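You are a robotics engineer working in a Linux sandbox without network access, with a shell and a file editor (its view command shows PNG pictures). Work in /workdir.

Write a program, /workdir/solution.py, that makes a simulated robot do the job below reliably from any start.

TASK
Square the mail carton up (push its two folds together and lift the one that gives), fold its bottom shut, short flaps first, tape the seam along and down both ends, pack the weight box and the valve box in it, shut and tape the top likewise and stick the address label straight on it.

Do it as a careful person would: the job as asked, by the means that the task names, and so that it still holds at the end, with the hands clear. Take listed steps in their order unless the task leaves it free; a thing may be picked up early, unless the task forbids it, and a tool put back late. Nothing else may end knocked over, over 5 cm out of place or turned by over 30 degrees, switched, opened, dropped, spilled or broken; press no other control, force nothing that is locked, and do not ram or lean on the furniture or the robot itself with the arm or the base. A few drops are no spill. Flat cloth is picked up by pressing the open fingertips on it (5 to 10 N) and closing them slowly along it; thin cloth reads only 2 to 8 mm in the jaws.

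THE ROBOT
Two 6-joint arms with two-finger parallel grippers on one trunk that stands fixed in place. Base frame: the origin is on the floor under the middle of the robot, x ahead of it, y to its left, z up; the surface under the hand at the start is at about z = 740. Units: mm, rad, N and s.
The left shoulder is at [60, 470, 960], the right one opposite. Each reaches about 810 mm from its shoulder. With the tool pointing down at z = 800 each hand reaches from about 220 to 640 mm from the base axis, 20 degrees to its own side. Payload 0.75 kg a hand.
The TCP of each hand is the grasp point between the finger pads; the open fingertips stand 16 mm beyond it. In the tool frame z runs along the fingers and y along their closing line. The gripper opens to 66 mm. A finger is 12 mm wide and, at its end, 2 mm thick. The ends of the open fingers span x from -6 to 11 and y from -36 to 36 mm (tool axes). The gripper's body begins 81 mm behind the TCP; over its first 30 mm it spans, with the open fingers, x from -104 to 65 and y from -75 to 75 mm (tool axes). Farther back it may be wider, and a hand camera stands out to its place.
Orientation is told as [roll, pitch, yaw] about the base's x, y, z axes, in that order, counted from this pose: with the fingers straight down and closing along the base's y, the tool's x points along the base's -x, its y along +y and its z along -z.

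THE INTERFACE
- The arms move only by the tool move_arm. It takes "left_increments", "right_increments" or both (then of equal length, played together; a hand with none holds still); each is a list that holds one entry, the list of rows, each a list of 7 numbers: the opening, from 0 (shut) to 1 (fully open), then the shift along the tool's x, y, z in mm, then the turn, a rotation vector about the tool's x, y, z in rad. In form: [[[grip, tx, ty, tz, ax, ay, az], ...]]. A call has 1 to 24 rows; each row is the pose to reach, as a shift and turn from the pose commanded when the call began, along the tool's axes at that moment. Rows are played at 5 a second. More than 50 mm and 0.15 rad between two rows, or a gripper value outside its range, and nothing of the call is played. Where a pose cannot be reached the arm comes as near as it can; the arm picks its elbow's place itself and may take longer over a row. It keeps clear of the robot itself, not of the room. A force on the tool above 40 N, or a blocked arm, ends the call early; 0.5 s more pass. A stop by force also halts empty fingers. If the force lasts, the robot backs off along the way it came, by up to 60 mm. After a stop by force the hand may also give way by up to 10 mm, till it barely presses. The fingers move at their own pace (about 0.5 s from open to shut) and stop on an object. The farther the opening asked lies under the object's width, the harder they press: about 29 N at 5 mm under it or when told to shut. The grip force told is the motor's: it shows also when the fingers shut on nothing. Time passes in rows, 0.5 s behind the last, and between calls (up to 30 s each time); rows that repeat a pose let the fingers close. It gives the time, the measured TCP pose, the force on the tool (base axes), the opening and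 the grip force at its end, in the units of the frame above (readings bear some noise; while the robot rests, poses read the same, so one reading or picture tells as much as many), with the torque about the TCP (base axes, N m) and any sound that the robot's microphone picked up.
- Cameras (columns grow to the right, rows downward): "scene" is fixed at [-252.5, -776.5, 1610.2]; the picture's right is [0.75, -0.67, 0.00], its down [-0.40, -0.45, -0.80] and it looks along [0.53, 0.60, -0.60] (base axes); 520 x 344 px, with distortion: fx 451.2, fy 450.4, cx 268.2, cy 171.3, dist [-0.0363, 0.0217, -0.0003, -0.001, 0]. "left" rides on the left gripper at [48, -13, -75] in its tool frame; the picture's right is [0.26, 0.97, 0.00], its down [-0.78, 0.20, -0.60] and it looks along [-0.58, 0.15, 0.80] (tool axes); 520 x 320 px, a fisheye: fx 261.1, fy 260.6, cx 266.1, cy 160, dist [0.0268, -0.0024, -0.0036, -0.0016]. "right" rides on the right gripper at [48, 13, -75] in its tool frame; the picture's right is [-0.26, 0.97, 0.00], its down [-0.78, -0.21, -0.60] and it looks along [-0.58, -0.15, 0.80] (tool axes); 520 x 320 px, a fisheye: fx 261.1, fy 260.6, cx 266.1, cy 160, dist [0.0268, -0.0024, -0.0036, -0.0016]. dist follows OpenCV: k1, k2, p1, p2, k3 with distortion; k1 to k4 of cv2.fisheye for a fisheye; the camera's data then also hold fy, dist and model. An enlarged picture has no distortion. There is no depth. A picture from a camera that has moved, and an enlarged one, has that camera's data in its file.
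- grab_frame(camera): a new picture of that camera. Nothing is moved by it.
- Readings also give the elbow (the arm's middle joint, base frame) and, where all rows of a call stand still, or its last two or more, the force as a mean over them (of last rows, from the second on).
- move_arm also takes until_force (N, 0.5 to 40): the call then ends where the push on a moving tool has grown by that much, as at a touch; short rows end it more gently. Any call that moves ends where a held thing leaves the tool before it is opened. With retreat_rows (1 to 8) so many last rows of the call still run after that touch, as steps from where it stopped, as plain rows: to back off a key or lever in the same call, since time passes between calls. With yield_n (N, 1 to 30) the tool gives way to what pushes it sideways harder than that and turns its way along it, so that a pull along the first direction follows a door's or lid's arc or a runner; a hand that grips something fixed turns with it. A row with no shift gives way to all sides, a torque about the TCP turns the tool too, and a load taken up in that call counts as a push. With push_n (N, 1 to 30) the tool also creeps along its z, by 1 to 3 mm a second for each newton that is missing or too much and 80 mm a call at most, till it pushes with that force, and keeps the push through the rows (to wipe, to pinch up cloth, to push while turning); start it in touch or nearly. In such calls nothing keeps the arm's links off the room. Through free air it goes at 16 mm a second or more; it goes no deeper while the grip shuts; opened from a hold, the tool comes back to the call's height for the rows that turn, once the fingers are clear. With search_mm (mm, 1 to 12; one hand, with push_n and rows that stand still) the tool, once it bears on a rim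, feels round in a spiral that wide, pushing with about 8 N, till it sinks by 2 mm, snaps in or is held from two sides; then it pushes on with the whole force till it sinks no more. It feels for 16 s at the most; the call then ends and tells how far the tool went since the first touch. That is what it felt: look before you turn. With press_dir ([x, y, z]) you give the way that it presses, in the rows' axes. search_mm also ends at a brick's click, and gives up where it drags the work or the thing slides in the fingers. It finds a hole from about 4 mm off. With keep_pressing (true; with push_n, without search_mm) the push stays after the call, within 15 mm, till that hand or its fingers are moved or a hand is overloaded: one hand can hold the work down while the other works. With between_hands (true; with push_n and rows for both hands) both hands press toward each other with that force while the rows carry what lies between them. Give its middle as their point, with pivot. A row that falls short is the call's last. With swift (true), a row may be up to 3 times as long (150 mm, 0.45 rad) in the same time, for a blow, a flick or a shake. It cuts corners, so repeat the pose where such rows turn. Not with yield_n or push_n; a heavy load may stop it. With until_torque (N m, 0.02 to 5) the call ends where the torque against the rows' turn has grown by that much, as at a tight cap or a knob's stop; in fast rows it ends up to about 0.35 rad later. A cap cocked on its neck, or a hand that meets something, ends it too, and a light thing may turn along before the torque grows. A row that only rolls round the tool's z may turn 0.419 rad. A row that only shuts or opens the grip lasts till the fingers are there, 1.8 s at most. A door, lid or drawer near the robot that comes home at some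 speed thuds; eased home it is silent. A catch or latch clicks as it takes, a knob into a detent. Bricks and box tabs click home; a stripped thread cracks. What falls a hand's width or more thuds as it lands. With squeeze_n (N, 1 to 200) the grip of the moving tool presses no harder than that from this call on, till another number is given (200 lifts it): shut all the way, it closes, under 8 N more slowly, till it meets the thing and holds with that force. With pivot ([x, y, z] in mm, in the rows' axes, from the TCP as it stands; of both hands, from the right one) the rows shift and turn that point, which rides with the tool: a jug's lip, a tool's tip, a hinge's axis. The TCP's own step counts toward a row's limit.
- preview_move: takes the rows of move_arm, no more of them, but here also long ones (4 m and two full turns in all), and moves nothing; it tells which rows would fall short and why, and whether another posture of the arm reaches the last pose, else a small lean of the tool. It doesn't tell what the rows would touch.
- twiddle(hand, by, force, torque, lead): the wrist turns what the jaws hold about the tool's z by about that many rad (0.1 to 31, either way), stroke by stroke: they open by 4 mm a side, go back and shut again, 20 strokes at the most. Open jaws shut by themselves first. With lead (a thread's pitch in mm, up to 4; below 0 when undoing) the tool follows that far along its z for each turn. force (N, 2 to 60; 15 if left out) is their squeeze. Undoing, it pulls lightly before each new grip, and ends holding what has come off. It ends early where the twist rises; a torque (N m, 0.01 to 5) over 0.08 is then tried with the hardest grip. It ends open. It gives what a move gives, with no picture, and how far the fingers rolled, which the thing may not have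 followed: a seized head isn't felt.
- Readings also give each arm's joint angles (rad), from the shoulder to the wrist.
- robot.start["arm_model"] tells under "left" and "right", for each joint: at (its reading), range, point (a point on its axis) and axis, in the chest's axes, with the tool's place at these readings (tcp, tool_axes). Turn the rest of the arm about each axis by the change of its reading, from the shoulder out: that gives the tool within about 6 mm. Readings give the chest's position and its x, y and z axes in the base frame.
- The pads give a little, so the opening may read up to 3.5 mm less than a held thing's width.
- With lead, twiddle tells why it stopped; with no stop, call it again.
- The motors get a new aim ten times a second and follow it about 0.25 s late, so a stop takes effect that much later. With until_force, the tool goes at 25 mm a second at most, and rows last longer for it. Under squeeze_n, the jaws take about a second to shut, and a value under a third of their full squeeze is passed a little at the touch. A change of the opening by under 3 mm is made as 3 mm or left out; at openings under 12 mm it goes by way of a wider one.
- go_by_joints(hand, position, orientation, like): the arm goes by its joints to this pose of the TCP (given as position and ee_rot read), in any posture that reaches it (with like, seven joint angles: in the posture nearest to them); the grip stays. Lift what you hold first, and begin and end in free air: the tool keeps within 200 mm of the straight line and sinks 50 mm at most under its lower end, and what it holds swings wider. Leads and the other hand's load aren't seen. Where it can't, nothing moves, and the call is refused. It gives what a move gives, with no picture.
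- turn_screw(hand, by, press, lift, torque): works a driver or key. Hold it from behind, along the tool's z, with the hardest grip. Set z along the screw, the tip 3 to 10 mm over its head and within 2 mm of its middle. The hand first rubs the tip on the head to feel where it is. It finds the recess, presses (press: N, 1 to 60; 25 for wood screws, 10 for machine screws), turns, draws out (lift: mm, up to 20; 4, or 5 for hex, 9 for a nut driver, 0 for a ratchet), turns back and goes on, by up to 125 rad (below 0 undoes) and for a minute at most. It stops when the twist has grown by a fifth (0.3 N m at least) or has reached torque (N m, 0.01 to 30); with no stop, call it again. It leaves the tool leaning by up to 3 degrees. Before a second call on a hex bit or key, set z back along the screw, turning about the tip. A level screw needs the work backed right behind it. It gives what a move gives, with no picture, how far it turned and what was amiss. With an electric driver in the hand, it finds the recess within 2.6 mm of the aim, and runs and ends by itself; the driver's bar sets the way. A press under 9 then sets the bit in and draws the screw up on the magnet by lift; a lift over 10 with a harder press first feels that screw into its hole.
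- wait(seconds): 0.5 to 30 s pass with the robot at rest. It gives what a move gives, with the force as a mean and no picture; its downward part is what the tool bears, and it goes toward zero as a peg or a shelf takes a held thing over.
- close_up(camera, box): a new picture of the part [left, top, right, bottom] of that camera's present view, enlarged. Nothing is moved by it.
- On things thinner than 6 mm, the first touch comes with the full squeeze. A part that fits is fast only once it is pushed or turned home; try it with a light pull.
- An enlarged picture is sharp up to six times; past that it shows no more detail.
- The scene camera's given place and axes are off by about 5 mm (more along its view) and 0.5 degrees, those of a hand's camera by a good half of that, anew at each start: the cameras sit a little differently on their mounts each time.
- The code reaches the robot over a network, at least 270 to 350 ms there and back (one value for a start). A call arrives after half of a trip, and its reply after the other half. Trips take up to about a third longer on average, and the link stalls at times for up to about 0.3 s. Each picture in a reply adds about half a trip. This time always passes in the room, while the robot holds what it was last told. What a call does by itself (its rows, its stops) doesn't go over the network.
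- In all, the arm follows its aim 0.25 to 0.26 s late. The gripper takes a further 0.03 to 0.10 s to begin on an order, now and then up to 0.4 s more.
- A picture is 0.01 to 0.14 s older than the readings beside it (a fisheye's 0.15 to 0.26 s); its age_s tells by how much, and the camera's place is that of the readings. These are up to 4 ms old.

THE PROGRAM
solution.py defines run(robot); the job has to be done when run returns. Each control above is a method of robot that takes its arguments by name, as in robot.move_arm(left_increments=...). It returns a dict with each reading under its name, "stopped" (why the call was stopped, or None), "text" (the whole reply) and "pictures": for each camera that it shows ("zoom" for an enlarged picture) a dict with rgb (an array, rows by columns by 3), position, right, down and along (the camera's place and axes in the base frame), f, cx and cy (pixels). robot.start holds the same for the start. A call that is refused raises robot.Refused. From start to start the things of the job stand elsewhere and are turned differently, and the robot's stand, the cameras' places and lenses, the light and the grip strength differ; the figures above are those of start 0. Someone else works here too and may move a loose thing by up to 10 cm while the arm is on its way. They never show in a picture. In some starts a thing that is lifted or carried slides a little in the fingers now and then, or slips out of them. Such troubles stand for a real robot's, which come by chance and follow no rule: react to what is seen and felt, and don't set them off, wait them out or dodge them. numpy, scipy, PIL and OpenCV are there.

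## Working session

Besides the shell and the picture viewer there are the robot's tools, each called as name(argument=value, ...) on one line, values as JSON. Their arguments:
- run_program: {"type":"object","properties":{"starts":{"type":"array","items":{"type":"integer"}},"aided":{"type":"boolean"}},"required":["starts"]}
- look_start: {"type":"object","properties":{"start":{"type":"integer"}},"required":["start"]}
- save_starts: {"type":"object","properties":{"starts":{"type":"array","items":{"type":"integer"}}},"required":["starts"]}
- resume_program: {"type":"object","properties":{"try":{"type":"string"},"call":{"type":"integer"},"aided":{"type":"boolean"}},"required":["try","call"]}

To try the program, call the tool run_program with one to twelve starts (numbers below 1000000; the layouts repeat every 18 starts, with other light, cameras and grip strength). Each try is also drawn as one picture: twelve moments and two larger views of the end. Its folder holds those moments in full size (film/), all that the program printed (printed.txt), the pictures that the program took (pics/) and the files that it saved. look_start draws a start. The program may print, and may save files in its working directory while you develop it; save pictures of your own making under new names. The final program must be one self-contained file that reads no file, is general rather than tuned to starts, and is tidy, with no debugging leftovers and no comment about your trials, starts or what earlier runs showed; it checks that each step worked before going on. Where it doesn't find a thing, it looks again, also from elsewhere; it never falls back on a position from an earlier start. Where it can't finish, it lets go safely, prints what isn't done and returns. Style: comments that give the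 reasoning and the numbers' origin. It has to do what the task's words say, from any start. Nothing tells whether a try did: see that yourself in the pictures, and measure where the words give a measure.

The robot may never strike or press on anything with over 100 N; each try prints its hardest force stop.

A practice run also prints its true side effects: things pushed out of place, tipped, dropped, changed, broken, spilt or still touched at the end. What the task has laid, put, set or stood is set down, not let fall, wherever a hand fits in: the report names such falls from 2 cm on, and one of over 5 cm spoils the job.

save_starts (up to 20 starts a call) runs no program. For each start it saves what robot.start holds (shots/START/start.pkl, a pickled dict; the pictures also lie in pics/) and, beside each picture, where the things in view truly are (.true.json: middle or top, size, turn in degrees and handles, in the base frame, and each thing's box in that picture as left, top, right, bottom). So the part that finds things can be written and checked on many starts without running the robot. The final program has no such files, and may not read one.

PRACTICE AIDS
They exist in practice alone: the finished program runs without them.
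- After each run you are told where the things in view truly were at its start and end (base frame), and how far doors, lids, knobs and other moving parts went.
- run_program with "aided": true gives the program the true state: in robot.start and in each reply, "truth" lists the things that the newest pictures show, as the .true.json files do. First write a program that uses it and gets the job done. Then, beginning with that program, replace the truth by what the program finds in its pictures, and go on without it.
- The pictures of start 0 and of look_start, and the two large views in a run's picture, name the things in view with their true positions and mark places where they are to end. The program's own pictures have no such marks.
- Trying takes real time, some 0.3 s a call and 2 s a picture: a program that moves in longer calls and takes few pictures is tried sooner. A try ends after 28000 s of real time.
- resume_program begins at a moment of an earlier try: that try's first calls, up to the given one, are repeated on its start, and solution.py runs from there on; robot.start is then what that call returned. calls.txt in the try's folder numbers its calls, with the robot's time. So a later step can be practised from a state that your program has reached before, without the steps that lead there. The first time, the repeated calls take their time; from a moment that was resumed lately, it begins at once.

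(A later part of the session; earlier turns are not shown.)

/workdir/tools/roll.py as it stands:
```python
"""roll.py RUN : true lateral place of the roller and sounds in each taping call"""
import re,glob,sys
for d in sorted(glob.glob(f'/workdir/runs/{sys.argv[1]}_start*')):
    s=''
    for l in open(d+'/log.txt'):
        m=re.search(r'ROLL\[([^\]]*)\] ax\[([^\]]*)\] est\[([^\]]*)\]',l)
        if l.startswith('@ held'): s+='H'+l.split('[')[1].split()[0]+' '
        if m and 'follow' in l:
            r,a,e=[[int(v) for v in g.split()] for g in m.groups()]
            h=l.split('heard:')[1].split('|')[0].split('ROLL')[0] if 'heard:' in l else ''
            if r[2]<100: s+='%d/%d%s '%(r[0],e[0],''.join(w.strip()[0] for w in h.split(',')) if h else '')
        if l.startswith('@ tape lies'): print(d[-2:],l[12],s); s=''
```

run_program(starts=[40,41,44,46,47,48,50,51,53,54], aided=true)

```text
start 40: the program ran to its end; ended at 1343 s after 560 calls; force stops 0; side effects: none; picture: runs/085_start40/film.png
truly, at the start (base frame, mm): mail carton middle [490.0, -65.0, 742.0], turned -90.0 degrees; weight box middle [406.0, 116.0, 758.0], turned 19.0 degrees; mail carton inside top [445.0, -65.0, 828.0], turned -90.0 degrees; valve box middle [373.0, 236.0, 760.0], turned -99.0 degrees; address label middle [615.0, 180.0, 815.0], turned -90.0 degrees; mail carton back bottom flap middle [396.0, -235.0, 752.0], turned to 0.0 degrees (shut 90.0, open 0.0); mail carton front bottom flap middle [396.0, -65.0, 742.0], turned to 0.0 degrees (shut 90.0, open 0.0); mail carton left bottom flap middle [400.0, -30.0, 749.0], turned to 0.0 degrees (shut 90.0, open 0.0); mail carton back wall middle [490.0, -235.0, 752.0], turned to 178.0 degrees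 (shut 90.0, open 0.0); mail carton left wall middle [490.0, -30.0, 749.0], turned to 2.0 degrees (shut 90.0, open 0.0); mail carton back top flap middle [584.0, -235.0, 752.0], turned to 0.0 degrees (shut 90.0, open 0.0); mail carton front top flap middle [584.0, -65.0, 742.0], turned to 0.0 degrees (shut 90.0, open 0.0); mail carton left top flap middle [580.0, -30.0, 749.0], turned to 0.0 degrees (shut 90.0, open 0.0); label feeder middle [641.0, 180.0, 777.0], turned -90.0 degrees
truly, at the end (base frame, mm): mail carton middle [239.0, -38.0, 869.0], turned -65.0 degrees; weight box middle [367.0, 313.0, 758.0], turned 0.0 degrees; mail carton inside top [315.0, -2.0, 918.0], turned -65.0 degrees; valve box middle [363.0, 489.0, 760.0], turned 180.0 degrees; address label middle [615.0, 180.0, 815.0], turned -90.0 degrees; red tape gun middle [494.0, -575.0, 769.0], turned 6.0 degrees; mail carton left wall middle [268.0, 106.0, 871.0], turned to 87.8 degrees (shut 90.0, open 0.0); mail carton left bottom flap middle [282.0, 66.0, 918.0], turned to 90.8 degrees (shut 90.0, open 0.0); mail carton left top flap middle [275.0, 106.0, 781.0], turned to 0.5 degrees (shut 90.0, open 0.0); mail carton back bottom flap middle [357.0, 11.0, 927.0], turned to 90.3 degrees (shut 90.0, open 0.0); mail carton back wall middle [399.0, 29.0, 879.0], turned to 92.2 degrees (shut 90.0, open 0.0)
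truly, parts that move: mail carton back bottom flap turns from 90 (shut) to 0 (open) degrees: 0 at the start, 0 to 90.5 on the way, 90.3 at the end; mail carton front bottom flap turns from 90 (shut) to 0 (open) degrees: 0 at the start, 0 to 90.5 on the way, 90.2 at the end; mail carton left bottom flap turns from 90 (shut) to 0 (open) degrees: 0 at the start, 0 to 147.3 on the way, 90.8 at the end; mail carton back wall turns from 90 (shut) to 0 (open) degrees: 178 at the start, 46.7 to 178 on the way, 92.2 at the end; mail carton left wall turns from 90 (shut) to 0 (open) degrees: 2 at the start, 2 to 133.3 on the way, 87.8 at the end; mail carton back top flap turns from 90 (shut) to 0 (open) degrees: 0 at the start, -2.2 to 3.8 on the way, -0.2 at the end; mail carton front top flap turns from 90 (shut) to 0 (open) degrees: 0 at the start, 0 to 1.8 on the way, 0.8 at the end; mail carton left top flap turns from 90 (shut) to 0 (open) degrees: 0 at the start, 0 to 0.5 on the way, 0.5 at the end
Trouble: the tape did not take all along.
Trouble: the tape did not take all along.
Trouble: the tape did not take all along.
Trouble: an arm fell short.
Trouble: an arm fell short.

start 41: the program ran to its end; ended at 1330 s after 586 calls; force stops 0; side effects: none; picture: runs/085_start41/film.png
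truly, at the start (base frame, mm): mail carton middle [380.0, -94.0, 742.0], turned -75.0 degrees; weight box middle [400.0, 222.0, 758.0], turned -134.0 degrees; mail carton inside top [337.0, -105.0, 828.0], turned -75.0 degrees; valve box middle [362.0, 101.0, 760.0], turned 174.0 degrees; address label middle [637.0, 123.0, 815.0], turned -117.0 degrees; mail carton left bottom flap middle [284.0, -83.0, 749.0], turned to 0.0 degrees (shut 90.0, open 0.0); mail carton front bottom flap middle [289.0, -118.0, 742.0], turned to 0.0 degrees (shut 90.0, open 0.0); mail carton left wall middle [371.0, -60.0, 749.0], turned to 2.0 degrees (shut 90.0, open 0.0); mail carton back bottom flap middle [333.0, -282.0, 752.0], turned to 0.0 degrees (shut 90.0, open 0.0); mail carton back wall middle [424.0, -258.0, 752.0], turned to 178.0 degrees (shut 90.0, open 0.0); mail carton left top flap middle [458.0, -37.0, 749.0], turned to 0.0 degrees (shut 90.0, open 0.0); mail carton front top flap middle [471.0, -69.0, 742.0], turned to 0.0 degrees (shut 90.0, open 0.0); mail carton right bottom flap middle [346.0, -315.0, 745.0], turned to -0.0 degrees (shut 90.0, open 0.0); mail carton right wall middle [433.0, -292.0, 745.0], turned to 2.0 degrees (shut 90.0, open 0.0); mail carton back top flap middle [515.0, -234.0, 752.0], turned to 0.0 degrees (shut 90.0, open 0.0); label feeder middle [660.0, 111.0, 777.0], turned -117.0 degrees
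truly, at the end (base frame, mm): mail carton middle [495.0, -161.0, 792.0], turned -61.0 degrees; address label middle [379.0, -222.0, 845.0], turned -153.0 degrees; red tape gun middle [536.0, -582.0, 769.0], turned 11.0 degrees; mail carton right top flap middle [456.0, -273.0, 837.0], turned to 93.2 degrees (shut 90.0, open 0.0); mail carton right wall middle [477.0, -311.0, 792.0], turned to 89.1 degrees (shut 90.0, open 0.0); mail carton back top flap middle [381.0, -225.0, 843.0], turned to 90.3 degrees (shut 90.0, open 0.0); mail carton back wall middle [343.0, -246.0, 792.0], turned to 90.9 degrees (shut 90.0, open 0.0)
truly, parts that move: mail carton left bottom flap turns from 90 (shut) to 0 (open) degrees: 0 at the start, 0 to 146.6 on the way, 89.7 at the end; mail carton front bottom flap turns from 90 (shut) to 0 (open) degrees: 0 at the start, 0 to 90.5 on the way, 90 at the end; mail carton left wall turns from 90 (shut) to 0 (open) degrees: 2 at the start, 2 to 133.7 on the way, 89.1 at the end; mail carton back bottom flap turns from 90 (shut) to 0 (open) degrees: 0 at the start, 0 to 90.4 on the way, 90 at the end; mail carton back wall turns from 90 (shut) to 0 (open) degrees: 178 at the start, 46.3 to 178 on the way, 90.9 at the end; mail carton left top flap turns from 90 (shut) to 0 (open) degrees: 0 at the start, 0 to 147 on the way, 91 at the end; mail carton front top flap turns from 90 (shut) to 0 (open) degrees: 0 at the start, -37.9 to 90.4 on the way, 90.3 at the end; mail carton right bottom flap turns from 90 (shut) to 0 (open) degrees: -0 at the start, -0 to 153 on the way, 89.7 at the end

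start 44: the program ran to its end; ended at 1660 s after 620 calls; force stops 0; side effects: none; picture: runs/085_start44/film.png
truly, at the start (base frame, mm): mail carton middle [442.0, -198.0, 742.0], turned -65.0 degrees; weight box middle [445.0, 63.0, 758.0], turned -62.0 degrees; mail carton inside top [402.0, -217.0, 828.0], turned -65.0 degrees; valve box middle [324.0, 25.0, 760.0], turned -70.0 degrees; address label middle [585.0, 51.0, 815.0], turned -75.0 degrees; mail carton left bottom flap middle [346.0, -204.0, 749.0], turned to 0.0 degrees (shut 90.0, open 0.0); mail carton front bottom flap middle [357.0, -238.0, 742.0], turned to 0.0 degrees (shut 90.0, open 0.0); mail carton left wall middle [427.0, -166.0, 749.0], turned to 2.0 degrees (shut 90.0, open 0.0); mail carton back bottom flap middle [429.0, -392.0, 752.0], turned to 0.0 degrees (shut 90.0, open 0.0); mail carton left top flap middle [509.0, -128.0, 749.0], turned to 0.0 degrees (shut 90.0, open 0.0); mail carton front top flap middle [527.0, -159.0, 742.0], turned to 0.0 degrees (shut 90.0, open 0.0); mail carton back wall middle [514.0, -352.0, 752.0], turned to 178.0 degrees (shut 90.0, open 0.0); mail carton back top flap middle [599.0, -313.0, 752.0], turned to 0.0 degrees (shut 90.0, open 0.0); label feeder middle [610.0, 58.0, 777.0], turned -75.0 degrees
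truly, at the end (base frame, mm): mail carton middle [261.0, -112.0, 876.0], turned -64.0 degrees; weight box middle [359.0, 225.0, 758.0], turned 1.0 degrees; mail carton inside top [339.0, -74.0, 921.0], turned -64.0 degrees; valve box middle [360.0, 358.0, 760.0], turned 1.0 degrees; address label middle [585.0, 51.0, 815.0], turned -75.0 degrees; red tape gun middle [476.0, -620.0, 769.0], turned -7.0 degrees; mail carton right wall middle [393.0, -185.0, 876.0], turned to 88.8 degrees (shut 90.0, open 0.0); mail carton left wall middle [286.0, 34.0, 876.0], turned to 88.8 degrees (shut 90.0, open 0.0); mail carton right bottom flap middle [375.0, -146.0, 921.0], turned to 93.0 degrees (shut 90.0, open 0.0); mail carton left bottom flap middle [304.0, -5.0, 922.0], turned to 91.4 degrees (shut 90.0, open 0.0)
truly, parts that move: mail carton left bottom flap turns from 90 (shut) to 0 (open) degrees: 0 at the start, 0 to 147.5 on the way, 91.4 at the end; mail carton front bottom flap turns from 90 (shut) to 0 (open) degrees: 0 at the start, 0 to 90.4 on the way, 90.3 at the end; mail carton left wall turns from 90 (shut) to 0 (open) degrees: 2 at the start, 2 to 134.2 on the way, 88.8 at the end; mail carton back bottom flap turns from 90 (shut) to 0 (open) degrees: 0 at the start, 0 to 90.4 on the way, 90.4 at the end; mail carton left top flap turns from 90 (shut) to 0 (open) degrees: 0 at the start, 0 to 0 on the way, 0 at the end; mail carton front top flap turns from 90 (shut) to 0 (open) degrees: 0 at the start, 0 to 2.6 on the way, 1.6 at the end; mail carton back wall turns from 90 (shut) to 0 (open) degrees: 178 at the start, 45.8 to 178 on the way, 91.2 at the end; mail carton back top flap turns from 90 (shut) to 0 (open) degrees: 0 at the start, -1.3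 to 0.3 on the way, -0.4 at the end
Trouble: an arm was stopped on its way.
Trouble: the tape did not take all along.
Trouble: the tape did not take all along.
Trouble: an arm fell short.
Trouble: an arm fell short.
Trouble: an arm fell short.
Trouble: an arm fell short.
Trouble: an arm fell short.

start 46: the program ran to its end; ended at 1544 s after 667 calls; force stops 0; side effects: none; picture: runs/085_start46/film.png
truly, at the start (base frame, mm): weight box middle [363.0, 66.0, 758.0], turned 84.0 degrees; mail carton inside top [392.0, -174.0, 828.0], turned -112.0 degrees; valve box middle [259.0, -11.0, 760.0], turned -98.0 degrees; address label middle [487.0, 86.0, 815.0], turned -77.0 degrees; mail carton back wall middle [369.0, -348.0, 752.0], turned to 178.0 degrees (shut 90.0, open 0.0); mail carton back bottom flap middle [282.0, -312.0, 752.0], turned to 0.0 degrees (shut 90.0, open 0.0); label feeder middle [512.0, 92.0, 777.0], turned -77.0 degrees; mail carton right wall middle [355.0, -380.0, 745.0], turned to 2.0 degrees (shut 90.0, open 0.0); mail carton back top flap middle [455.0, -384.0, 752.0], turned to 0.0 degrees (shut 90.0, open 0.0); mail carton right bottom flap middle [272.0, -346.0, 745.0], turned to -0.0 degrees (shut 90.0, open 0.0); mail carton left bottom flap middle [364.0, -124.0, 749.0], turned to 0.0 degrees (shut 90.0, open 0.0); mail carton right top flap middle [438.0, -414.0, 745.0], turned to -0.0 degrees (shut 90.0, open 0.0); mail carton front bottom flap middle [347.0, -155.0, 742.0], turned to 0.0 degrees (shut 90.0, open 0.0); mail carton left wall middle [447.0, -158.0, 749.0], turned to 2.0 degrees (shut 90.0, open 0.0); mail carton front top flap middle [520.0, -226.0, 742.0], turned to 0.0 degrees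 (shut 90.0, open 0.0); mail carton left top flap middle [530.0, -193.0, 749.0], turned to 0.0 degrees (shut 90.0, open 0.0)
truly, at the end (base frame, mm): mail carton middle [491.0, -158.0, 792.0], turned -62.0 degrees; address label middle [376.0, -221.0, 845.0], turned -153.0 degrees; red tape gun middle [427.0, -605.0, 769.0], turned 22.0 degrees; mail carton right top flap middle [452.0, -271.0, 837.0], turned to 92.9 degrees (shut 90.0, open 0.0); mail carton right wall middle [474.0, -308.0, 792.0], turned to 88.2 degrees (shut 90.0, open 0.0); mail carton back top flap middle [379.0, -224.0, 843.0], turned to 90.3 degrees (shut 90.0, open 0.0); mail carton back wall middle [341.0, -245.0, 792.0], turned to 91.8 degrees (shut 90.0, open 0.0); mail carton front top flap middle [453.0, -178.0, 843.0], turned to 90.3 degrees (shut 90.0, open 0.0)
truly, parts that move: mail carton back wall turns from 90 (shut) to 0 (open) degrees: 178 at the start, 45 to 178 on the way, 91.8 at the end; mail carton back bottom flap turns from 90 (shut) to 0 (open) degrees: 0 at the start, -0.1 to 90.4 on the way, 90 at the end; mail carton right wall turns from 90 (shut) to 0 (open) degrees: 2 at the start, 2 to 135 on the way, 88.2 at the end; mail carton back top flap turns from 90 (shut) to 0 (open) degrees: 0 at the start, -42 to 90.4 on the way, 90.3 at the end; mail carton right bottom flap turns from 90 (shut) to 0 (open) degrees: -0 at the start, -0.1 to 153.4 on the way, 89.8 at the end; mail carton left bottom flap turns from 90 (shut) to 0 (open) degrees: 0 at the start, 0 to 146.5 on the way, 89.7 at the end; mail carton right top flap turns from 90 (shut) to 0 (open) degrees: -0 at the start, -0 to 152.5 on the way, 92.9 at the end; mail carton front bottom flap turns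 from 90 (shut) to 0 (open) degrees: 0 at the start, 0 to 90.3 on the way, 90 at the end
Trouble: the carton did not slide along.

start 47: the program ran to its end; ended at 1674 s after 723 calls; force stops 0; side effects: none; picture: runs/085_start47/film.png
truly, at the start (base frame, mm): mail carton middle [374.0, -161.0, 742.0], turned -71.0 degrees; weight box middle [400.0, 108.0, 758.0], turned -105.0 degrees; mail carton inside top [332.0, -176.0, 828.0], turned -71.0 degrees; valve box middle [284.0, 93.0, 760.0], turned -54.0 degrees; address label middle [502.0, 153.0, 815.0], turned -82.0 degrees; mail carton left wall middle [362.0, -128.0, 749.0], turned to 2.0 degrees (shut 90.0, open 0.0); mail carton left bottom flap middle [277.0, -158.0, 749.0], turned to 0.0 degrees (shut 90.0, open 0.0); mail carton front bottom flap middle [285.0, -192.0, 742.0], turned to 0.0 degrees (shut 90.0, open 0.0); mail carton left top flap middle [447.0, -98.0, 749.0], turned to 0.0 degrees (shut 90.0, open 0.0); mail carton front top flap middle [462.0, -130.0, 742.0], turned to 0.0 degrees (shut 90.0, open 0.0); mail carton back wall middle [430.0, -321.0, 752.0], turned to 178.0 degrees (shut 90.0, open 0.0); mail carton back bottom flap middle [342.0, -352.0, 752.0], turned to 0.0 degrees (shut 90.0, open 0.0); mail carton back top flap middle [519.0, -290.0, 752.0], turned to 0.0 degrees (shut 90.0, open 0.0); label feeder middle [528.0, 157.0, 777.0], turned -82.0 degrees; leaflet middle [710.0, -152.0, 873.0], turned -79.0 degrees; red tape gun middle [444.0, -579.0, 769.0], turned 13.0 degrees
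truly, at the end (base frame, mm): mail carton middle [327.0, -261.0, 876.0], turned -60.0 degrees; weight box middle [365.0, 284.0, 758.0], turned -89.0 degrees; mail carton inside top [402.0, -217.0, 921.0], turned -60.0 degrees; valve box middle [367.0, 459.0, 760.0], turned 0.0 degrees; address label middle [502.0, 153.0, 815.0], turned -82.0 degrees; red tape gun middle [450.0, -578.0, 769.0], turned 12.0 degrees; mail carton right bottom flap middle [440.0, -284.0, 921.0], turned to 93.5 degrees (shut 90.0, open 0.0); mail carton right wall middle [463.0, -321.0, 876.0], turned to 91.2 degrees (shut 90.0, open 0.0); mail carton front bottom flap middle [357.0, -243.0, 953.0], turned to 53.6 degrees (shut 90.0, open 0.0); mail carton right top flap middle [463.0, -321.0, 787.0], turned to 0.0 degrees (shut 90.0, open 0.0); mail carton back bottom flap middle [445.0, -188.0, 953.0], turned to 53.8 degrees (shut 90.0, open 0.0); mail carton front top flap middle [328.0, -260.0, 783.0], turned to 1.5 degrees (shut 90.0, open 0.0); label feeder middle [528.0, 157.0, 777.0], turned -82.0 degrees; mail carton left bottom flap middle [363.0, -147.0, 923.0], turned to 89.7 degrees (shut 90.0, open 0.0)
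truly, parts that move: mail carton left wall turns from 90 (shut) to 0 (open) degrees: 2 at the start, 2 to 134 on the way, 91.2 at the end; mail carton left bottom flap turns from 90 (shut) to 0 (open) degrees: 0 at the start, 0 to 147.3 on the way, 89.7 at the end; mail carton front bottom flap turns from 90 (shut) to 0 (open) degrees: 0 at the start, 0 to 90.8 on the way, 53.6 at the end; mail carton left top flap turns from 90 (shut) to 0 (open) degrees: 0 at the start, 0 to 0 on the way, -0 at the end; mail carton front top flap turns from 90 (shut) to 0 (open) degrees: 0 at the start, 0 to 2.7 on the way, 1.5 at the end; mail carton back wall turns from 90 (shut) to 0 (open) degrees: 178 at the start, 46 to 178 on the way, 88.8 at the end; mail carton back bottom flap turns from 90 (shut) to 0 (open) degrees: 0 at the start, 0 to 90.9 on the way, 53.8 at the end; mail carton back top flap turns from 90 (shut) to 0 (open) degrees: 0 at the start, -1.9 to 1.2 on the way, -1.4 at the end
Trouble: the tape did not take all along.
Trouble: the tape did not take all along.
Trouble: an arm was stopped on its way.
Trouble: the tape did not take all along.
Trouble: the tape did not take all along.

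start 48: the program ran to its end; ended at 1463 s after 648 calls; force stops 0; side effects: none; picture: runs/085_start48/film.png
truly, at the start (base frame, mm): weight box middle [445.0, 105.0, 758.0], turned -110.0 degrees; mail carton inside top [419.0, -115.0, 828.0], turned -92.0 degrees; valve box middle [322.0, 81.0, 760.0], turned -76.0 degrees; address label middle [576.0, 208.0, 815.0], turned -75.0 degrees; mail carton front bottom flap middle [370.0, -114.0, 742.0], turned to 0.0 degrees (shut 90.0, open 0.0); mail carton left bottom flap middle [375.0, -79.0, 749.0], turned to 0.0 degrees (shut 90.0, open 0.0); mail carton left wall middle [465.0, -82.0, 749.0], turned to 2.0 degrees (shut 90.0, open 0.0); mail carton back bottom flap middle [365.0, -284.0, 752.0], turned to 0.0 degrees (shut 90.0, open 0.0); mail carton back wall middle [458.0, -286.0, 752.0], turned to 178.0 degrees (shut 90.0, open 0.0); mail carton right bottom flap middle [367.0, -319.0, 745.0], turned to -0.0 degrees (shut 90.0, open 0.0); mail carton front top flap middle [557.0, -120.0, 742.0], turned to 0.0 degrees (shut 90.0, open 0.0); mail carton left top flap middle [555.0, -84.0, 749.0], turned to 0.0 degrees (shut 90.0, open 0.0); mail carton right wall middle [457.0, -322.0, 745.0], turned to 2.0 degrees (shut 90.0, open 0.0); mail carton back top flap middle [552.0, -289.0, 752.0], turned to 0.0 degrees (shut 90.0, open 0.0); mail carton right top flap middle [547.0, -324.0, 745.0], turned to -0.0 degrees (shut 90.0, open 0.0); label feeder middle [602.0, 215.0, 777.0], turned -75.0 degrees
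truly, at the end (base frame, mm): mail carton middle [496.0, -157.0, 792.0], turned -62.0 degrees; address label middle [381.0, -219.0, 845.0], turned -153.0 degrees; red tape gun middle [475.0, -525.0, 769.0], turned 21.0 degrees; mail carton right top flap middle [456.0, -268.0, 837.0], turned to 93.1 degrees (shut 90.0, open 0.0); mail carton right wall middle [476.0, -306.0, 792.0], turned to 89.2 degrees (shut 90.0, open 0.0); mail carton back top flap middle [382.0, -220.0, 843.0], turned to 90.4 degrees (shut 90.0, open 0.0); mail carton back wall middle [343.0, -240.0, 792.0], turned to 90.8 degrees (shut 90.0, open 0.0); label feeder middle [602.0, 215.0, 777.0], turned -75.0 degrees
truly, parts that move: mail carton front bottom flap turns from 90 (shut) to 0 (open) degrees: 0 at the start, 0 to 90.4 on the way, 90 at the end; mail carton left bottom flap turns from 90 (shut) to 0 (open) degrees: 0 at the start, 0 to 147.5 on the way, 89.7 at the end; mail carton left wall turns from 90 (shut) to 0 (open) degrees: 2 at the start, 2 to 133.6 on the way, 89.2 at the end; mail carton back bottom flap turns from 90 (shut) to 0 (open) degrees: 0 at the start, 0 to 90.4 on the way, 90 at the end; mail carton back wall turns from 90 (shut) to 0 (open) degrees: 178 at the start, 46.4 to 178 on the way, 90.8 at the end; mail carton right bottom flap turns from 90 (shut) to 0 (open) degrees: -0 at the start, -0 to 153.1 on the way, 89.7 at the end; mail carton front top flap turns from 90 (shut) to 0 (open) degrees: 0 at the start, -42.5 to 90.4 on the way, 90.3 at the end; mail carton left top flap turns from 90 (shut) to 0 (open) degrees: 0 at the start, 0 to 147.6 on the way, 91.5 at the end

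start 50: the program ran to its end; ended at 1456 s after 661 calls; force stops 0; side effects: none; picture: runs/085_start50/film.png
truly, at the start (base frame, mm): mail carton middle [474.0, -75.0, 742.0], turned -88.0 degrees; weight box middle [413.0, 220.0, 758.0], turned -70.0 degrees; mail carton inside top [429.0, -77.0, 828.0], turned -88.0 degrees; valve box middle [265.0, 31.0, 760.0], turned -89.0 degrees; address label middle [541.0, 166.0, 815.0], turned -106.0 degrees; mail carton back bottom flap middle [387.0, -248.0, 752.0], turned to 0.0 degrees (shut 90.0, open 0.0); mail carton front bottom flap middle [380.0, -79.0, 742.0], turned to 0.0 degrees (shut 90.0, open 0.0); mail carton back wall middle [481.0, -245.0, 752.0], turned to 178.0 degrees (shut 90.0, open 0.0); label feeder middle [566.0, 159.0, 777.0], turned -106.0 degrees; mail carton left bottom flap middle [382.0, -43.0, 749.0], turned to 0.0 degrees (shut 90.0, open 0.0); mail carton left wall middle [472.0, -40.0, 749.0], turned to 2.0 degrees (shut 90.0, open 0.0); mail carton back top flap middle [575.0, -241.0, 752.0], turned to 0.0 degrees (shut 90.0, open 0.0); mail carton front top flap middle [568.0, -71.0, 742.0], turned to 0.0 degrees (shut 90.0, open 0.0); mail carton left top flap middle [562.0, -36.0, 749.0], turned to 0.0 degrees (shut 90.0, open 0.0); red tape gun middle [481.0, -446.0, 769.0], turned -8.0 degrees; leaflet middle [766.0, -257.0, 873.0], turned -89.0 degrees
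truly, at the end (base frame, mm): mail carton middle [328.0, -220.0, 876.0], turned -69.0 degrees; weight box middle [359.0, 299.0, 758.0], turned 0.0 degrees; mail carton inside top [409.0, -188.0, 921.0], turned -69.0 degrees; address label middle [541.0, 166.0, 815.0], turned -106.0 degrees; mail carton right wall middle [453.0, -304.0, 876.0], turned to 88.3 degrees (shut 90.0, open 0.0); mail carton right bottom flap middle [439.0, -264.0, 921.0], turned to 93.5 degrees (shut 90.0, open 0.0); mail carton front bottom flap middle [360.0, -207.0, 953.0], turned to 53.6 degrees (shut 90.0, open 0.0); red tape gun middle [585.0, -532.0, 767.0], turned -102.0 degrees; mail carton right top flap middle [453.0, -305.0, 787.0], turned to 0.0 degrees (shut 90.0, open 0.0); mail carton back bottom flap middle [459.0, -174.0, 953.0], turned to 53.6 degrees (shut 90.0, open 0.0); mail carton front top flap middle [328.0, -219.0, 783.0], turned to 1.0 degrees (shut 90.0, open 0.0); label feeder middle [566.0, 159.0, 777.0], turned -106.0 degrees
truly, parts that move: mail carton back bottom flap turns from 90 (shut) to 0 (open) degrees: 0 at the start, 0 to 90.6 on the way, 53.6 at the end; mail carton front bottom flap turns from 90 (shut) to 0 (open) degrees: 0 at the start, 0 to 90.6 on the way, 53.6 at the end; mail carton back wall turns from 90 (shut) to 0 (open) degrees: 178 at the start, 46.2 to 178 on the way, 91.7 at the end; mail carton left bottom flap turns from 90 (shut) to 0 (open) degrees: 0 at the start, 0 to 147.8 on the way, 90 at the end; mail carton left wall turns from 90 (shut) to 0 (open) degrees: 2 at the start, 2 to 133.8 on the way, 89.2 at the end; mail carton back top flap turns from 90 (shut) to 0 (open) degrees: 0 at the start, -0.7 to 0.3 on the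 way, -0.4 at the end; mail carton front top flap turns from 90 (shut) to 0 (open) degrees: 0 at the start, -0.2 to 1.3 on the way, 1 at the end; mail carton left top flap turns from 90 (shut) to 0 (open) degrees: 0 at the start, 0 to 2.5 on the way, 1.1 at the end
Trouble: the tape gun is not to be seen in the hand.
Trouble: the tape gun is not to be seen in the hand.
Trouble: the tape gun is not to be seen in the hand.
Trouble: the tape gun is not to be seen in the hand.
Trouble: the tape gun is not to be seen in the hand.

start 51: the program ran to its end; ended at 1463 s after 652 calls; force stops 0; side effects: none; picture: runs/085_start51/film.png
truly, at the start (base frame, mm): mail carton middle [440.0, -15.0, 742.0], turned -90.0 degrees; weight box middle [448.0, 301.0, 758.0], turned 141.0 degrees; mail carton inside top [395.0, -15.0, 828.0], turned -90.0 degrees; valve box middle [328.0, 313.0, 760.0], turned 105.0 degrees; address label middle [565.0, 230.0, 815.0], turned -90.0 degrees; label feeder middle [591.0, 230.0, 777.0], turned -90.0 degrees; mail carton front bottom flap middle [346.0, -15.0, 742.0], turned to 0.0 degrees (shut 90.0, open 0.0); mail carton left bottom flap middle [350.0, 20.0, 749.0], turned to 0.0 degrees (shut 90.0, open 0.0); mail carton back bottom flap middle [346.0, -185.0, 752.0], turned to 0.0 degrees (shut 90.0, open 0.0); mail carton left wall middle [440.0, 20.0, 749.0], turned to 2.0 degrees (shut 90.0, open 0.0); mail carton right bottom flap middle [350.0, -220.0, 745.0], turned to -0.0 degrees (shut 90.0, open 0.0); mail carton back wall middle [440.0, -185.0, 752.0], turned to 178.0 degrees (shut 90.0, open 0.0); mail carton right wall middle [440.0, -220.0, 745.0], turned to 2.0 degrees (shut 90.0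, open 0.0); mail carton left top flap middle [530.0, 20.0, 749.0], turned to 0.0 degrees (shut 90.0, open 0.0); mail carton front top flap middle [534.0, -15.0, 742.0], turned to 0.0 degrees (shut 90.0, open 0.0); mail carton back top flap middle [534.0, -185.0, 752.0], turned to 0.0 degrees (shut 90.0, open 0.0)
truly, at the end (base frame, mm): mail carton middle [496.0, -160.0, 792.0], turned -62.0 degrees; address label middle [377.0, -222.0, 845.0], turned -153.0 degrees; red tape gun middle [420.0, -457.0, 769.0], turned 10.0 degrees; mail carton right top flap middle [458.0, -271.0, 837.0], turned to 92.8 degrees (shut 90.0, open 0.0); mail carton right wall middle [478.0, -309.0, 792.0], turned to 89.7 degrees (shut 90.0, open 0.0); mail carton back top flap middle [382.0, -223.0, 843.0], turned to 90.4 degrees (shut 90.0, open 0.0); mail carton back wall middle [344.0, -244.0, 792.0], turned to 90.3 degrees (shut 90.0, open 0.0); label feeder middle [591.0, 230.0, 777.0], turned -90.0 degrees; mail carton front top flap middle [458.0, -181.0, 843.0], turned to 90.4 degrees (shut 90.0, open 0.0)
truly, parts that move: mail carton front bottom flap turns from 90 (shut) to 0 (open) degrees: 0 at the start, 0 to 90.5 on the way, 90 at the end; mail carton left bottom flap turns from 90 (shut) to 0 (open) degrees: 0 at the start, 0 to 147.4 on the way, 89.7 at the end; mail carton back bottom flap turns from 90 (shut) to 0 (open) degrees: 0 at the start, 0 to 90.5 on the way, 90 at the end; mail carton left wall turns from 90 (shut) to 0 (open) degrees: 2 at the start, 2 to 131.6 on the way, 89.7 at the end; mail carton right bottom flap turns from 90 (shut) to 0 (open) degrees: -0 at the start, -0 to 153.2 on the way, 90 at the end; mail carton back wall turns from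 90 (shut) to 0 (open) degrees: 178 at the start, 48.4 to 178 on the way, 90.3 at the end; mail carton right wall turns from 90 (shut) to 0 (open) degrees: 2 at the start, 2 to 131.6 on the way, 89.7 at the end; mail carton left top flap turns from 90 (shut) to 0 (open) degrees: 0 at the start, 0 to 147 on the way, 91.9 at the end

start 53: the program ran to its end; ended at 2593 s after 1101 calls; force stops 0; side effects: none; picture: runs/085_start53/film.png
truly, at the start (base frame, mm): mail carton middle [381.0, -145.0, 742.0], turned -53.0 degrees; weight box middle [376.0, 64.0, 758.0], turned 58.0 degrees; mail carton inside top [346.0, -172.0, 828.0], turned -53.0 degrees; valve box middle [257.0, 77.0, 760.0], turned 102.0 degrees; address label middle [541.0, 78.0, 815.0], turned -89.0 degrees; mail carton back wall middle [483.0, -281.0, 752.0], turned to 178.0 degrees (shut 90.0, open 0.0); mail carton back bottom flap middle [407.0, -337.0, 752.0], turned to 0.0 degrees (shut 90.0, open 0.0); mail carton right wall middle [504.0, -310.0, 745.0], turned to 2.0 degrees (shut 90.0, open 0.0); mail carton back top flap middle [558.0, -225.0, 752.0], turned to 0.0 degrees (shut 90.0, open 0.0); mail carton right bottom flap middle [431.0, -363.0, 745.0], turned to -0.0 degrees (shut 90.0, open 0.0); mail carton right top flap middle [576.0, -256.0, 745.0], turned to -0.0 degrees (shut 90.0, open 0.0); mail carton front bottom flap middle [306.0, -201.0, 742.0], turned to 0.0 degrees (shut 90.0, open 0.0); mail carton left wall middle [360.0, -117.0, 749.0], turned to 2.0 degrees (shut 90.0, open 0.0); mail carton front top flap middle [457.0, -89.0, 742.0], turned to 0.0 degrees (shut 90.0, open 0.0); mail carton left bottom flap middle [288.0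, -170.0, 749.0], turned to 0.0 degrees (shut 90.0, open 0.0); mail carton left top flap middle [433.0, -63.0, 749.0], turned to 0.0 degrees (shut 90.0, open 0.0)
truly, at the end (base frame, mm): mail carton middle [497.0, -157.0, 792.0], turned -63.0 degrees; address label middle [459.0, -179.0, 845.0], turned -155.0 degrees; red tape gun middle [483.0, -537.0, 769.0], turned 37.0 degrees; mail carton right top flap middle [455.0, -269.0, 837.0], turned to 92.9 degrees (shut 90.0, open 0.0); mail carton right wall middle [475.0, -307.0, 792.0], turned to 88.1 degrees (shut 90.0, open 0.0); mail carton back top flap middle [383.0, -220.0, 843.0], turned to 90.2 degrees (shut 90.0, open 0.0); mail carton back wall middle [344.0, -239.0, 792.0], turned to 91.9 degrees (shut 90.0, open 0.0); mail carton right bottom flap middle [455.0, -269.0, 745.0], turned to 89.7 degrees (shut 90.0, open 0.0)
truly, parts that move: mail carton back wall turns from 90 (shut) to 0 (open) degrees: 178 at the start, 46.2 to 178 on the way, 91.9 at the end; mail carton back bottom flap turns from 90 (shut) to 0 (open) degrees: 0 at the start, 0 to 90.5 on the way, 90 at the end; mail carton right wall turns from 90 (shut) to 0 (open) degrees: 2 at the start, 2 to 133.8 on the way, 88.1 at the end; mail carton back top flap turns from 90 (shut) to 0 (open) degrees: 0 at the start, -43.3 to 90.4 on the way, 90.2 at the end; mail carton right bottom flap turns from 90 (shut) to 0 (open) degrees: -0 at the start, -0 to 152.9 on the way, 89.7 at the end; mail carton right top flap turns from 90 (shut) to 0 (open) degrees: -0 at the start, -0 to 152.4 on the way, 92.9 at the end; mail carton front bottom flap turns from 90 (shut) to 0 (open) degrees: 0 at the start, 0 to 90.5 on the way, 90 at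 the end; mail carton left wall turns from 90 (shut) to 0 (open) degrees: 2 at the start, 2 to 133.8 on the way, 88.1 at the end
Trouble: the valve box has moved.
Trouble: the tape did not take all along.
Trouble: the tape did not take all along.
Trouble: the tape did not take all along.
Trouble: the tape did not take all along.

start 54: the program ran to its end; ended at 1926 s after 854 calls; force stops 0; side effects: none; picture: runs/085_start54/film.png
truly, at the start (base frame, mm): mail carton middle [361.0, -46.0, 742.0], turned -85.0 degrees; weight box middle [398.0, 185.0, 758.0], turned 102.0 degrees; mail carton inside top [316.0, -50.0, 828.0], turned -85.0 degrees; valve box middle [276.0, 158.0, 760.0], turned -118.0 degrees; address label middle [548.0, 103.0, 815.0], turned -57.0 degrees; mail carton back wall middle [374.0, -216.0, 752.0], turned to 178.0 degrees (shut 90.0, open 0.0); mail carton back bottom flap middle [280.0, -223.0, 752.0], turned to 0.0 degrees (shut 90.0, open 0.0); mail carton front bottom flap middle [267.0, -54.0, 742.0], turned to 0.0 degrees (shut 90.0, open 0.0); mail carton left wall middle [358.0, -11.0, 749.0], turned to 2.0 degrees (shut 90.0, open 0.0); mail carton left bottom flap middle [268.0, -19.0, 749.0], turned to 0.0 degrees (shut 90.0, open 0.0); mail carton back top flap middle [468.0, -208.0, 752.0], turned to 0.0 degrees (shut 90.0, open 0.0); mail carton front top flap middle [454.0, -39.0, 742.0], turned to 0.0 degrees (shut 90.0, open 0.0); mail carton left top flap middle [447.0, -4.0, 749.0], turned to 0.0 degrees (shut 90.0, open 0.0); label feeder middle [570.0, 117.0, 777.0], turned -57.0 degrees; red tape gun middle [457.0, -500.0, 769.0], turned 24.0 degrees
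truly, at the end (base frame, mm): mail carton middle [496.0, -154.0, 792.0], turned -62.0 degrees; address label middle [387.0, -210.0, 845.0], turned -151.0 degrees; red tape gun middle [462.0, -498.0, 769.0], turned 24.0 degrees; mail carton right top flap middle [457.0, -269.0, 837.0], turned to 93.1 degrees (shut 90.0, open 0.0); mail carton right wall middle [479.0, -306.0, 792.0], turned to 87.8 degrees (shut 90.0, open 0.0); mail carton back top flap middle [384.0, -222.0, 843.0], turned to 90.3 degrees (shut 90.0, open 0.0); mail carton back wall middle [346.0, -243.0, 792.0], turned to 92.2 degrees (shut 90.0, open 0.0)
truly, parts that move: mail carton back wall turns from 90 (shut) to 0 (open) degrees: 178 at the start, 45 to 178 on the way, 92.2 at the end; mail carton back bottom flap turns from 90 (shut) to 0 (open) degrees: 0 at the start, 0 to 90.7 on the way, 90 at the end; mail carton front bottom flap turns from 90 (shut) to 0 (open) degrees: 0 at the start, 0 to 90.7 on the way, 90 at the end; mail carton left wall turns from 90 (shut) to 0 (open) degrees: 2 at the start, 2 to 135 on the way, 87.8 at the end; mail carton left bottom flap turns from 90 (shut) to 0 (open) degrees: 0 at the start, 0 to 147.2 on the way, 89.8 at the end; mail carton back top flap turns from 90 (shut) to 0 (open) degrees: 0 at the start, -42.8 to 90.4 on the way, 90.3 at the end; mail carton front top flap turns from 90 (shut) to 0 (open) degrees: 0 at the start, -41.2 to 90.3 on the way, 90.3 at the end; mail carton left top flap turns from 90 (shut) to 0 (open) degrees: 0 at the start, 0 to 146.5 on the way, 90 at the end
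Trouble: something moved during the survey.
Trouble: something moved during the survey.
Trouble: the tape did not take all along.
```

```bash
cd /workdir; python3 tools/roll.py 085 | cut -c1-150; grep -h "@ held" runs/085_start50/log.txt | head -4 | cut -c1-190
```

```text
40 F H54.2 -6/3 0/3 -2/1r -2/2 H39.2 40/1 35/2s 36/3 42/6 42/3 39/2 28/-1 28/0 19/0 21/2 18/-1 26/2 
40 F H55. H52.8 10/10r 9/9rrr 7/10r 7/13rr 4/10rr -1/9rr -5/8 -5/8 -12/9sr -13/9r -6/7s -8/7 
40 F H51.8 H46.8 5/-10rr -3/-14r 0/-15 -29/-15 -34/-12 -32/-6 -26/-5 -26/-4 -23/-3 -22/1 -33/-6 -71/-9 
41 T H51.7 4/3 3/3r 1/1r 3/4 H49.5 14/5r 11/4rrr 8/4r 12/7rr 9/5rrr 9/2rr 8/0 7/1 8/0r 10/2r 16/2s 
41 T H51.8 -1/1 0/3rsr -3/0srr -1/1 H50.4 9/4r 5/2rrr 5/3r 4/7rr 4/7rrr 4/5rr 3/2 2/2 9/2r 7/2rsr 13/4rs 
44 F H53.5 13/13 6/8r 5/7r 9/10 H47.6 21/7 17/5 11/4sr 8/6rr 9/6rrr 10/7rr 14/7 13/7 12/9 13/8rr 20/6s 
44 F H53. -2/-4 -2/-4r -5/-6 -4/-3 H39.6 36/-6 33/-8 31/-8s 34/-6 35/-7 35/-7 34/-6 34/-7 27/-8 25/-7 23/-9 
44 T H54.5 19/17 14/15r 11/13r 13/15 H49.4 16/8 5/3r 9/2 -5/5 0/10r -3/12rrr -3/14rr -1/15 -1/15 3/19r -27/14r 
46 T H51.6 -1/2 2/3r -1/0r -1/3 H53.7 0/3r -1/1rrr -1/1r -4/2rr -10/2rrr -13/0rr -11/-1 -11/-1 -8/-1r -4/-1r -2/-1s 
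46 T H52.3 1/6 -2/2r -4/0r -5/2 H53. -4/3r -4/1rr -5/0rr -5/3rr -8/3rrr -10/2rr -8/0 -10/-1 -6/-1r -7/-1rsr -1/2rs 
47 F H54.2 2/3 -1/-1 -4/-2r -2/1r H47.9 19/0 18/-1 19/0s 21/1 18/-1 16/0 14/-1 14/0 14/-3r 15/-1r 18/-2s 
47 F H53.6 8/11 8/9r 6/6r 7/8r H47.9 27/9 26/8 26/7s 26/9 21/9 20/8 17/8 20/8 17/6 18/8 24/7 
47 F H53.8 15/18 12/14r 9/10r 10/14r H45.7 33/12 34/11 36/11s 38/13 36/12 39/13 39/12 39/11 33/9 32/12 34/9 
47 F H53.7 7/4 3/2r 2/1r 3/3r H43.7 36/4 35/3 34/2s 37/3 37/2 36/1 33/-1 33/-1 31/-2 31/0 26/-1 26/-1 
48 T H54.5 5/3 4/5 -2/0r 6/5r H53.3 10/5r 6/2rrr 4/3r 8/6rr 6/4rrr 6/3rr 6/2 8/3 9/2r 12/5r 9/2s 
48 T H56.6 0/3 1/3rsr -2/1sr 0/4r H55.7 8/2r 8/2rrr 8/2r 4/4rr 6/4rrr 7/3rr 7/3 12/3r 12/2rsr 9/1rs 
51 T H51.2 H51.1 
51 T H51.1 1/2 1/0rsr -3/-3srr 1/1 H48. 13/3r 6/3rrr 3/2r 6/10rr 4/8rrr 3/7rr 2/4 2/3 5/5r 3/5rsr 14/6s 
53 F H50.4 5/5 3/3r 1/1r 0/2 H52.2 -10/-2r -15/-5 -35/-1s -55/-1 -75/-3 -88/-5 -84/-1 -85/-1 -81/1 -95/1 -90/0 
53 F H50.4 15/11 10/8r 6/6r 5/8 H51.9 2/7r -3/4rrr -4/4r -9/7rr -23/4r -37/4 -40/7s -38/6 -44/10 -49/7 -15/6 
53 F H50.5 -2/-3 1/-3r -3/-7 -3/-4 H51.5 -18/-9 -23/-13 -29/-11 -87/-11 -106/-15 -97/-13 -93/-7 -93/-7 -88/-4 -105/-2 -34/-9 
53 F H48.9 19/16 14/15 10/12r 16/14 H53.2 9/15r 3/13rrr -10/13r -66/8r -77/7s -79/6 -75/12 -69/17 -88/15 -67/13 
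53 T H50.5 8/3 7/3r 2/0r 1/2 H52.2 -2/3r -10/-2rrr -9/-2r -11/3rr -14/0rrr -13/-1rr -9/1 -9/0 -7/3r -8/2r -9/1s 
53 T H50.7 -1/3 2/4rsr -1/1srr -2/2 H52.1 -8/1r -11/-3rrr -12/-5r -8/0rr -11/-1rrr -10/-1rr -5/-1 -5/0r -4/-1rsr -4/-1s 
54 F H53.5 H47.4 26/5 22/0 20/-1s 26/5 23/2 19/1 11/0 12/1 16/0r 17/1r 16/0s 
54 T H52.6 H54.5 
54 T H53.8 0/1 -1/2rsr -2/0srr -4/2 H52.1 4/2r 1/-1rrr -3/-3r -3/1rr -3/0rr -3/-1rrr 1/0 1/0 10/1r 8/1rsr 9/-2s 
@ held [ 52.2 -49.8 -15.8  -6.5] n 153 w0.01 sig [0.4 0.5 0.1 0.3] est c [ 35.7 -15.8  35.4] h [-18.3   1.8 -34.1] true c [ 37.7 -16.6  33.2] h [-18.5   1.4 -41. ]
@ held [ 47.3 -47.4 -15.4  -6.9] n 94 w0.72 sig [0.9 0.5 0.1 0.5] est c [ 37.2 -15.4  30.2] h [-22.4   2.2 -34.5] true c [ 40.5 -18.   34. ] h [-16.1   4.2 -39. ]
@ held [ 52.6 -49.3 -16.   -5.6] n 137 w0.00 sig [0.4 0.4 0.1 0.3] est c [ 34.5 -16.   35.8] h [-19.    1.6 -34.1] true c [ 37.3 -17.6  33.9] h [-19.2   0.8 -41.2]
@ held [ 50.3 -45.7 -15.2  -7.5] n 102 w0.57 sig [0.7 0.5 0.1 0.5] est c [ 34.9 -15.2  30.4] h [-21.2   2.4 -37.3] true c [ 38.4 -18.1  33.7] h [-17.8   4.1 -39.4]
```

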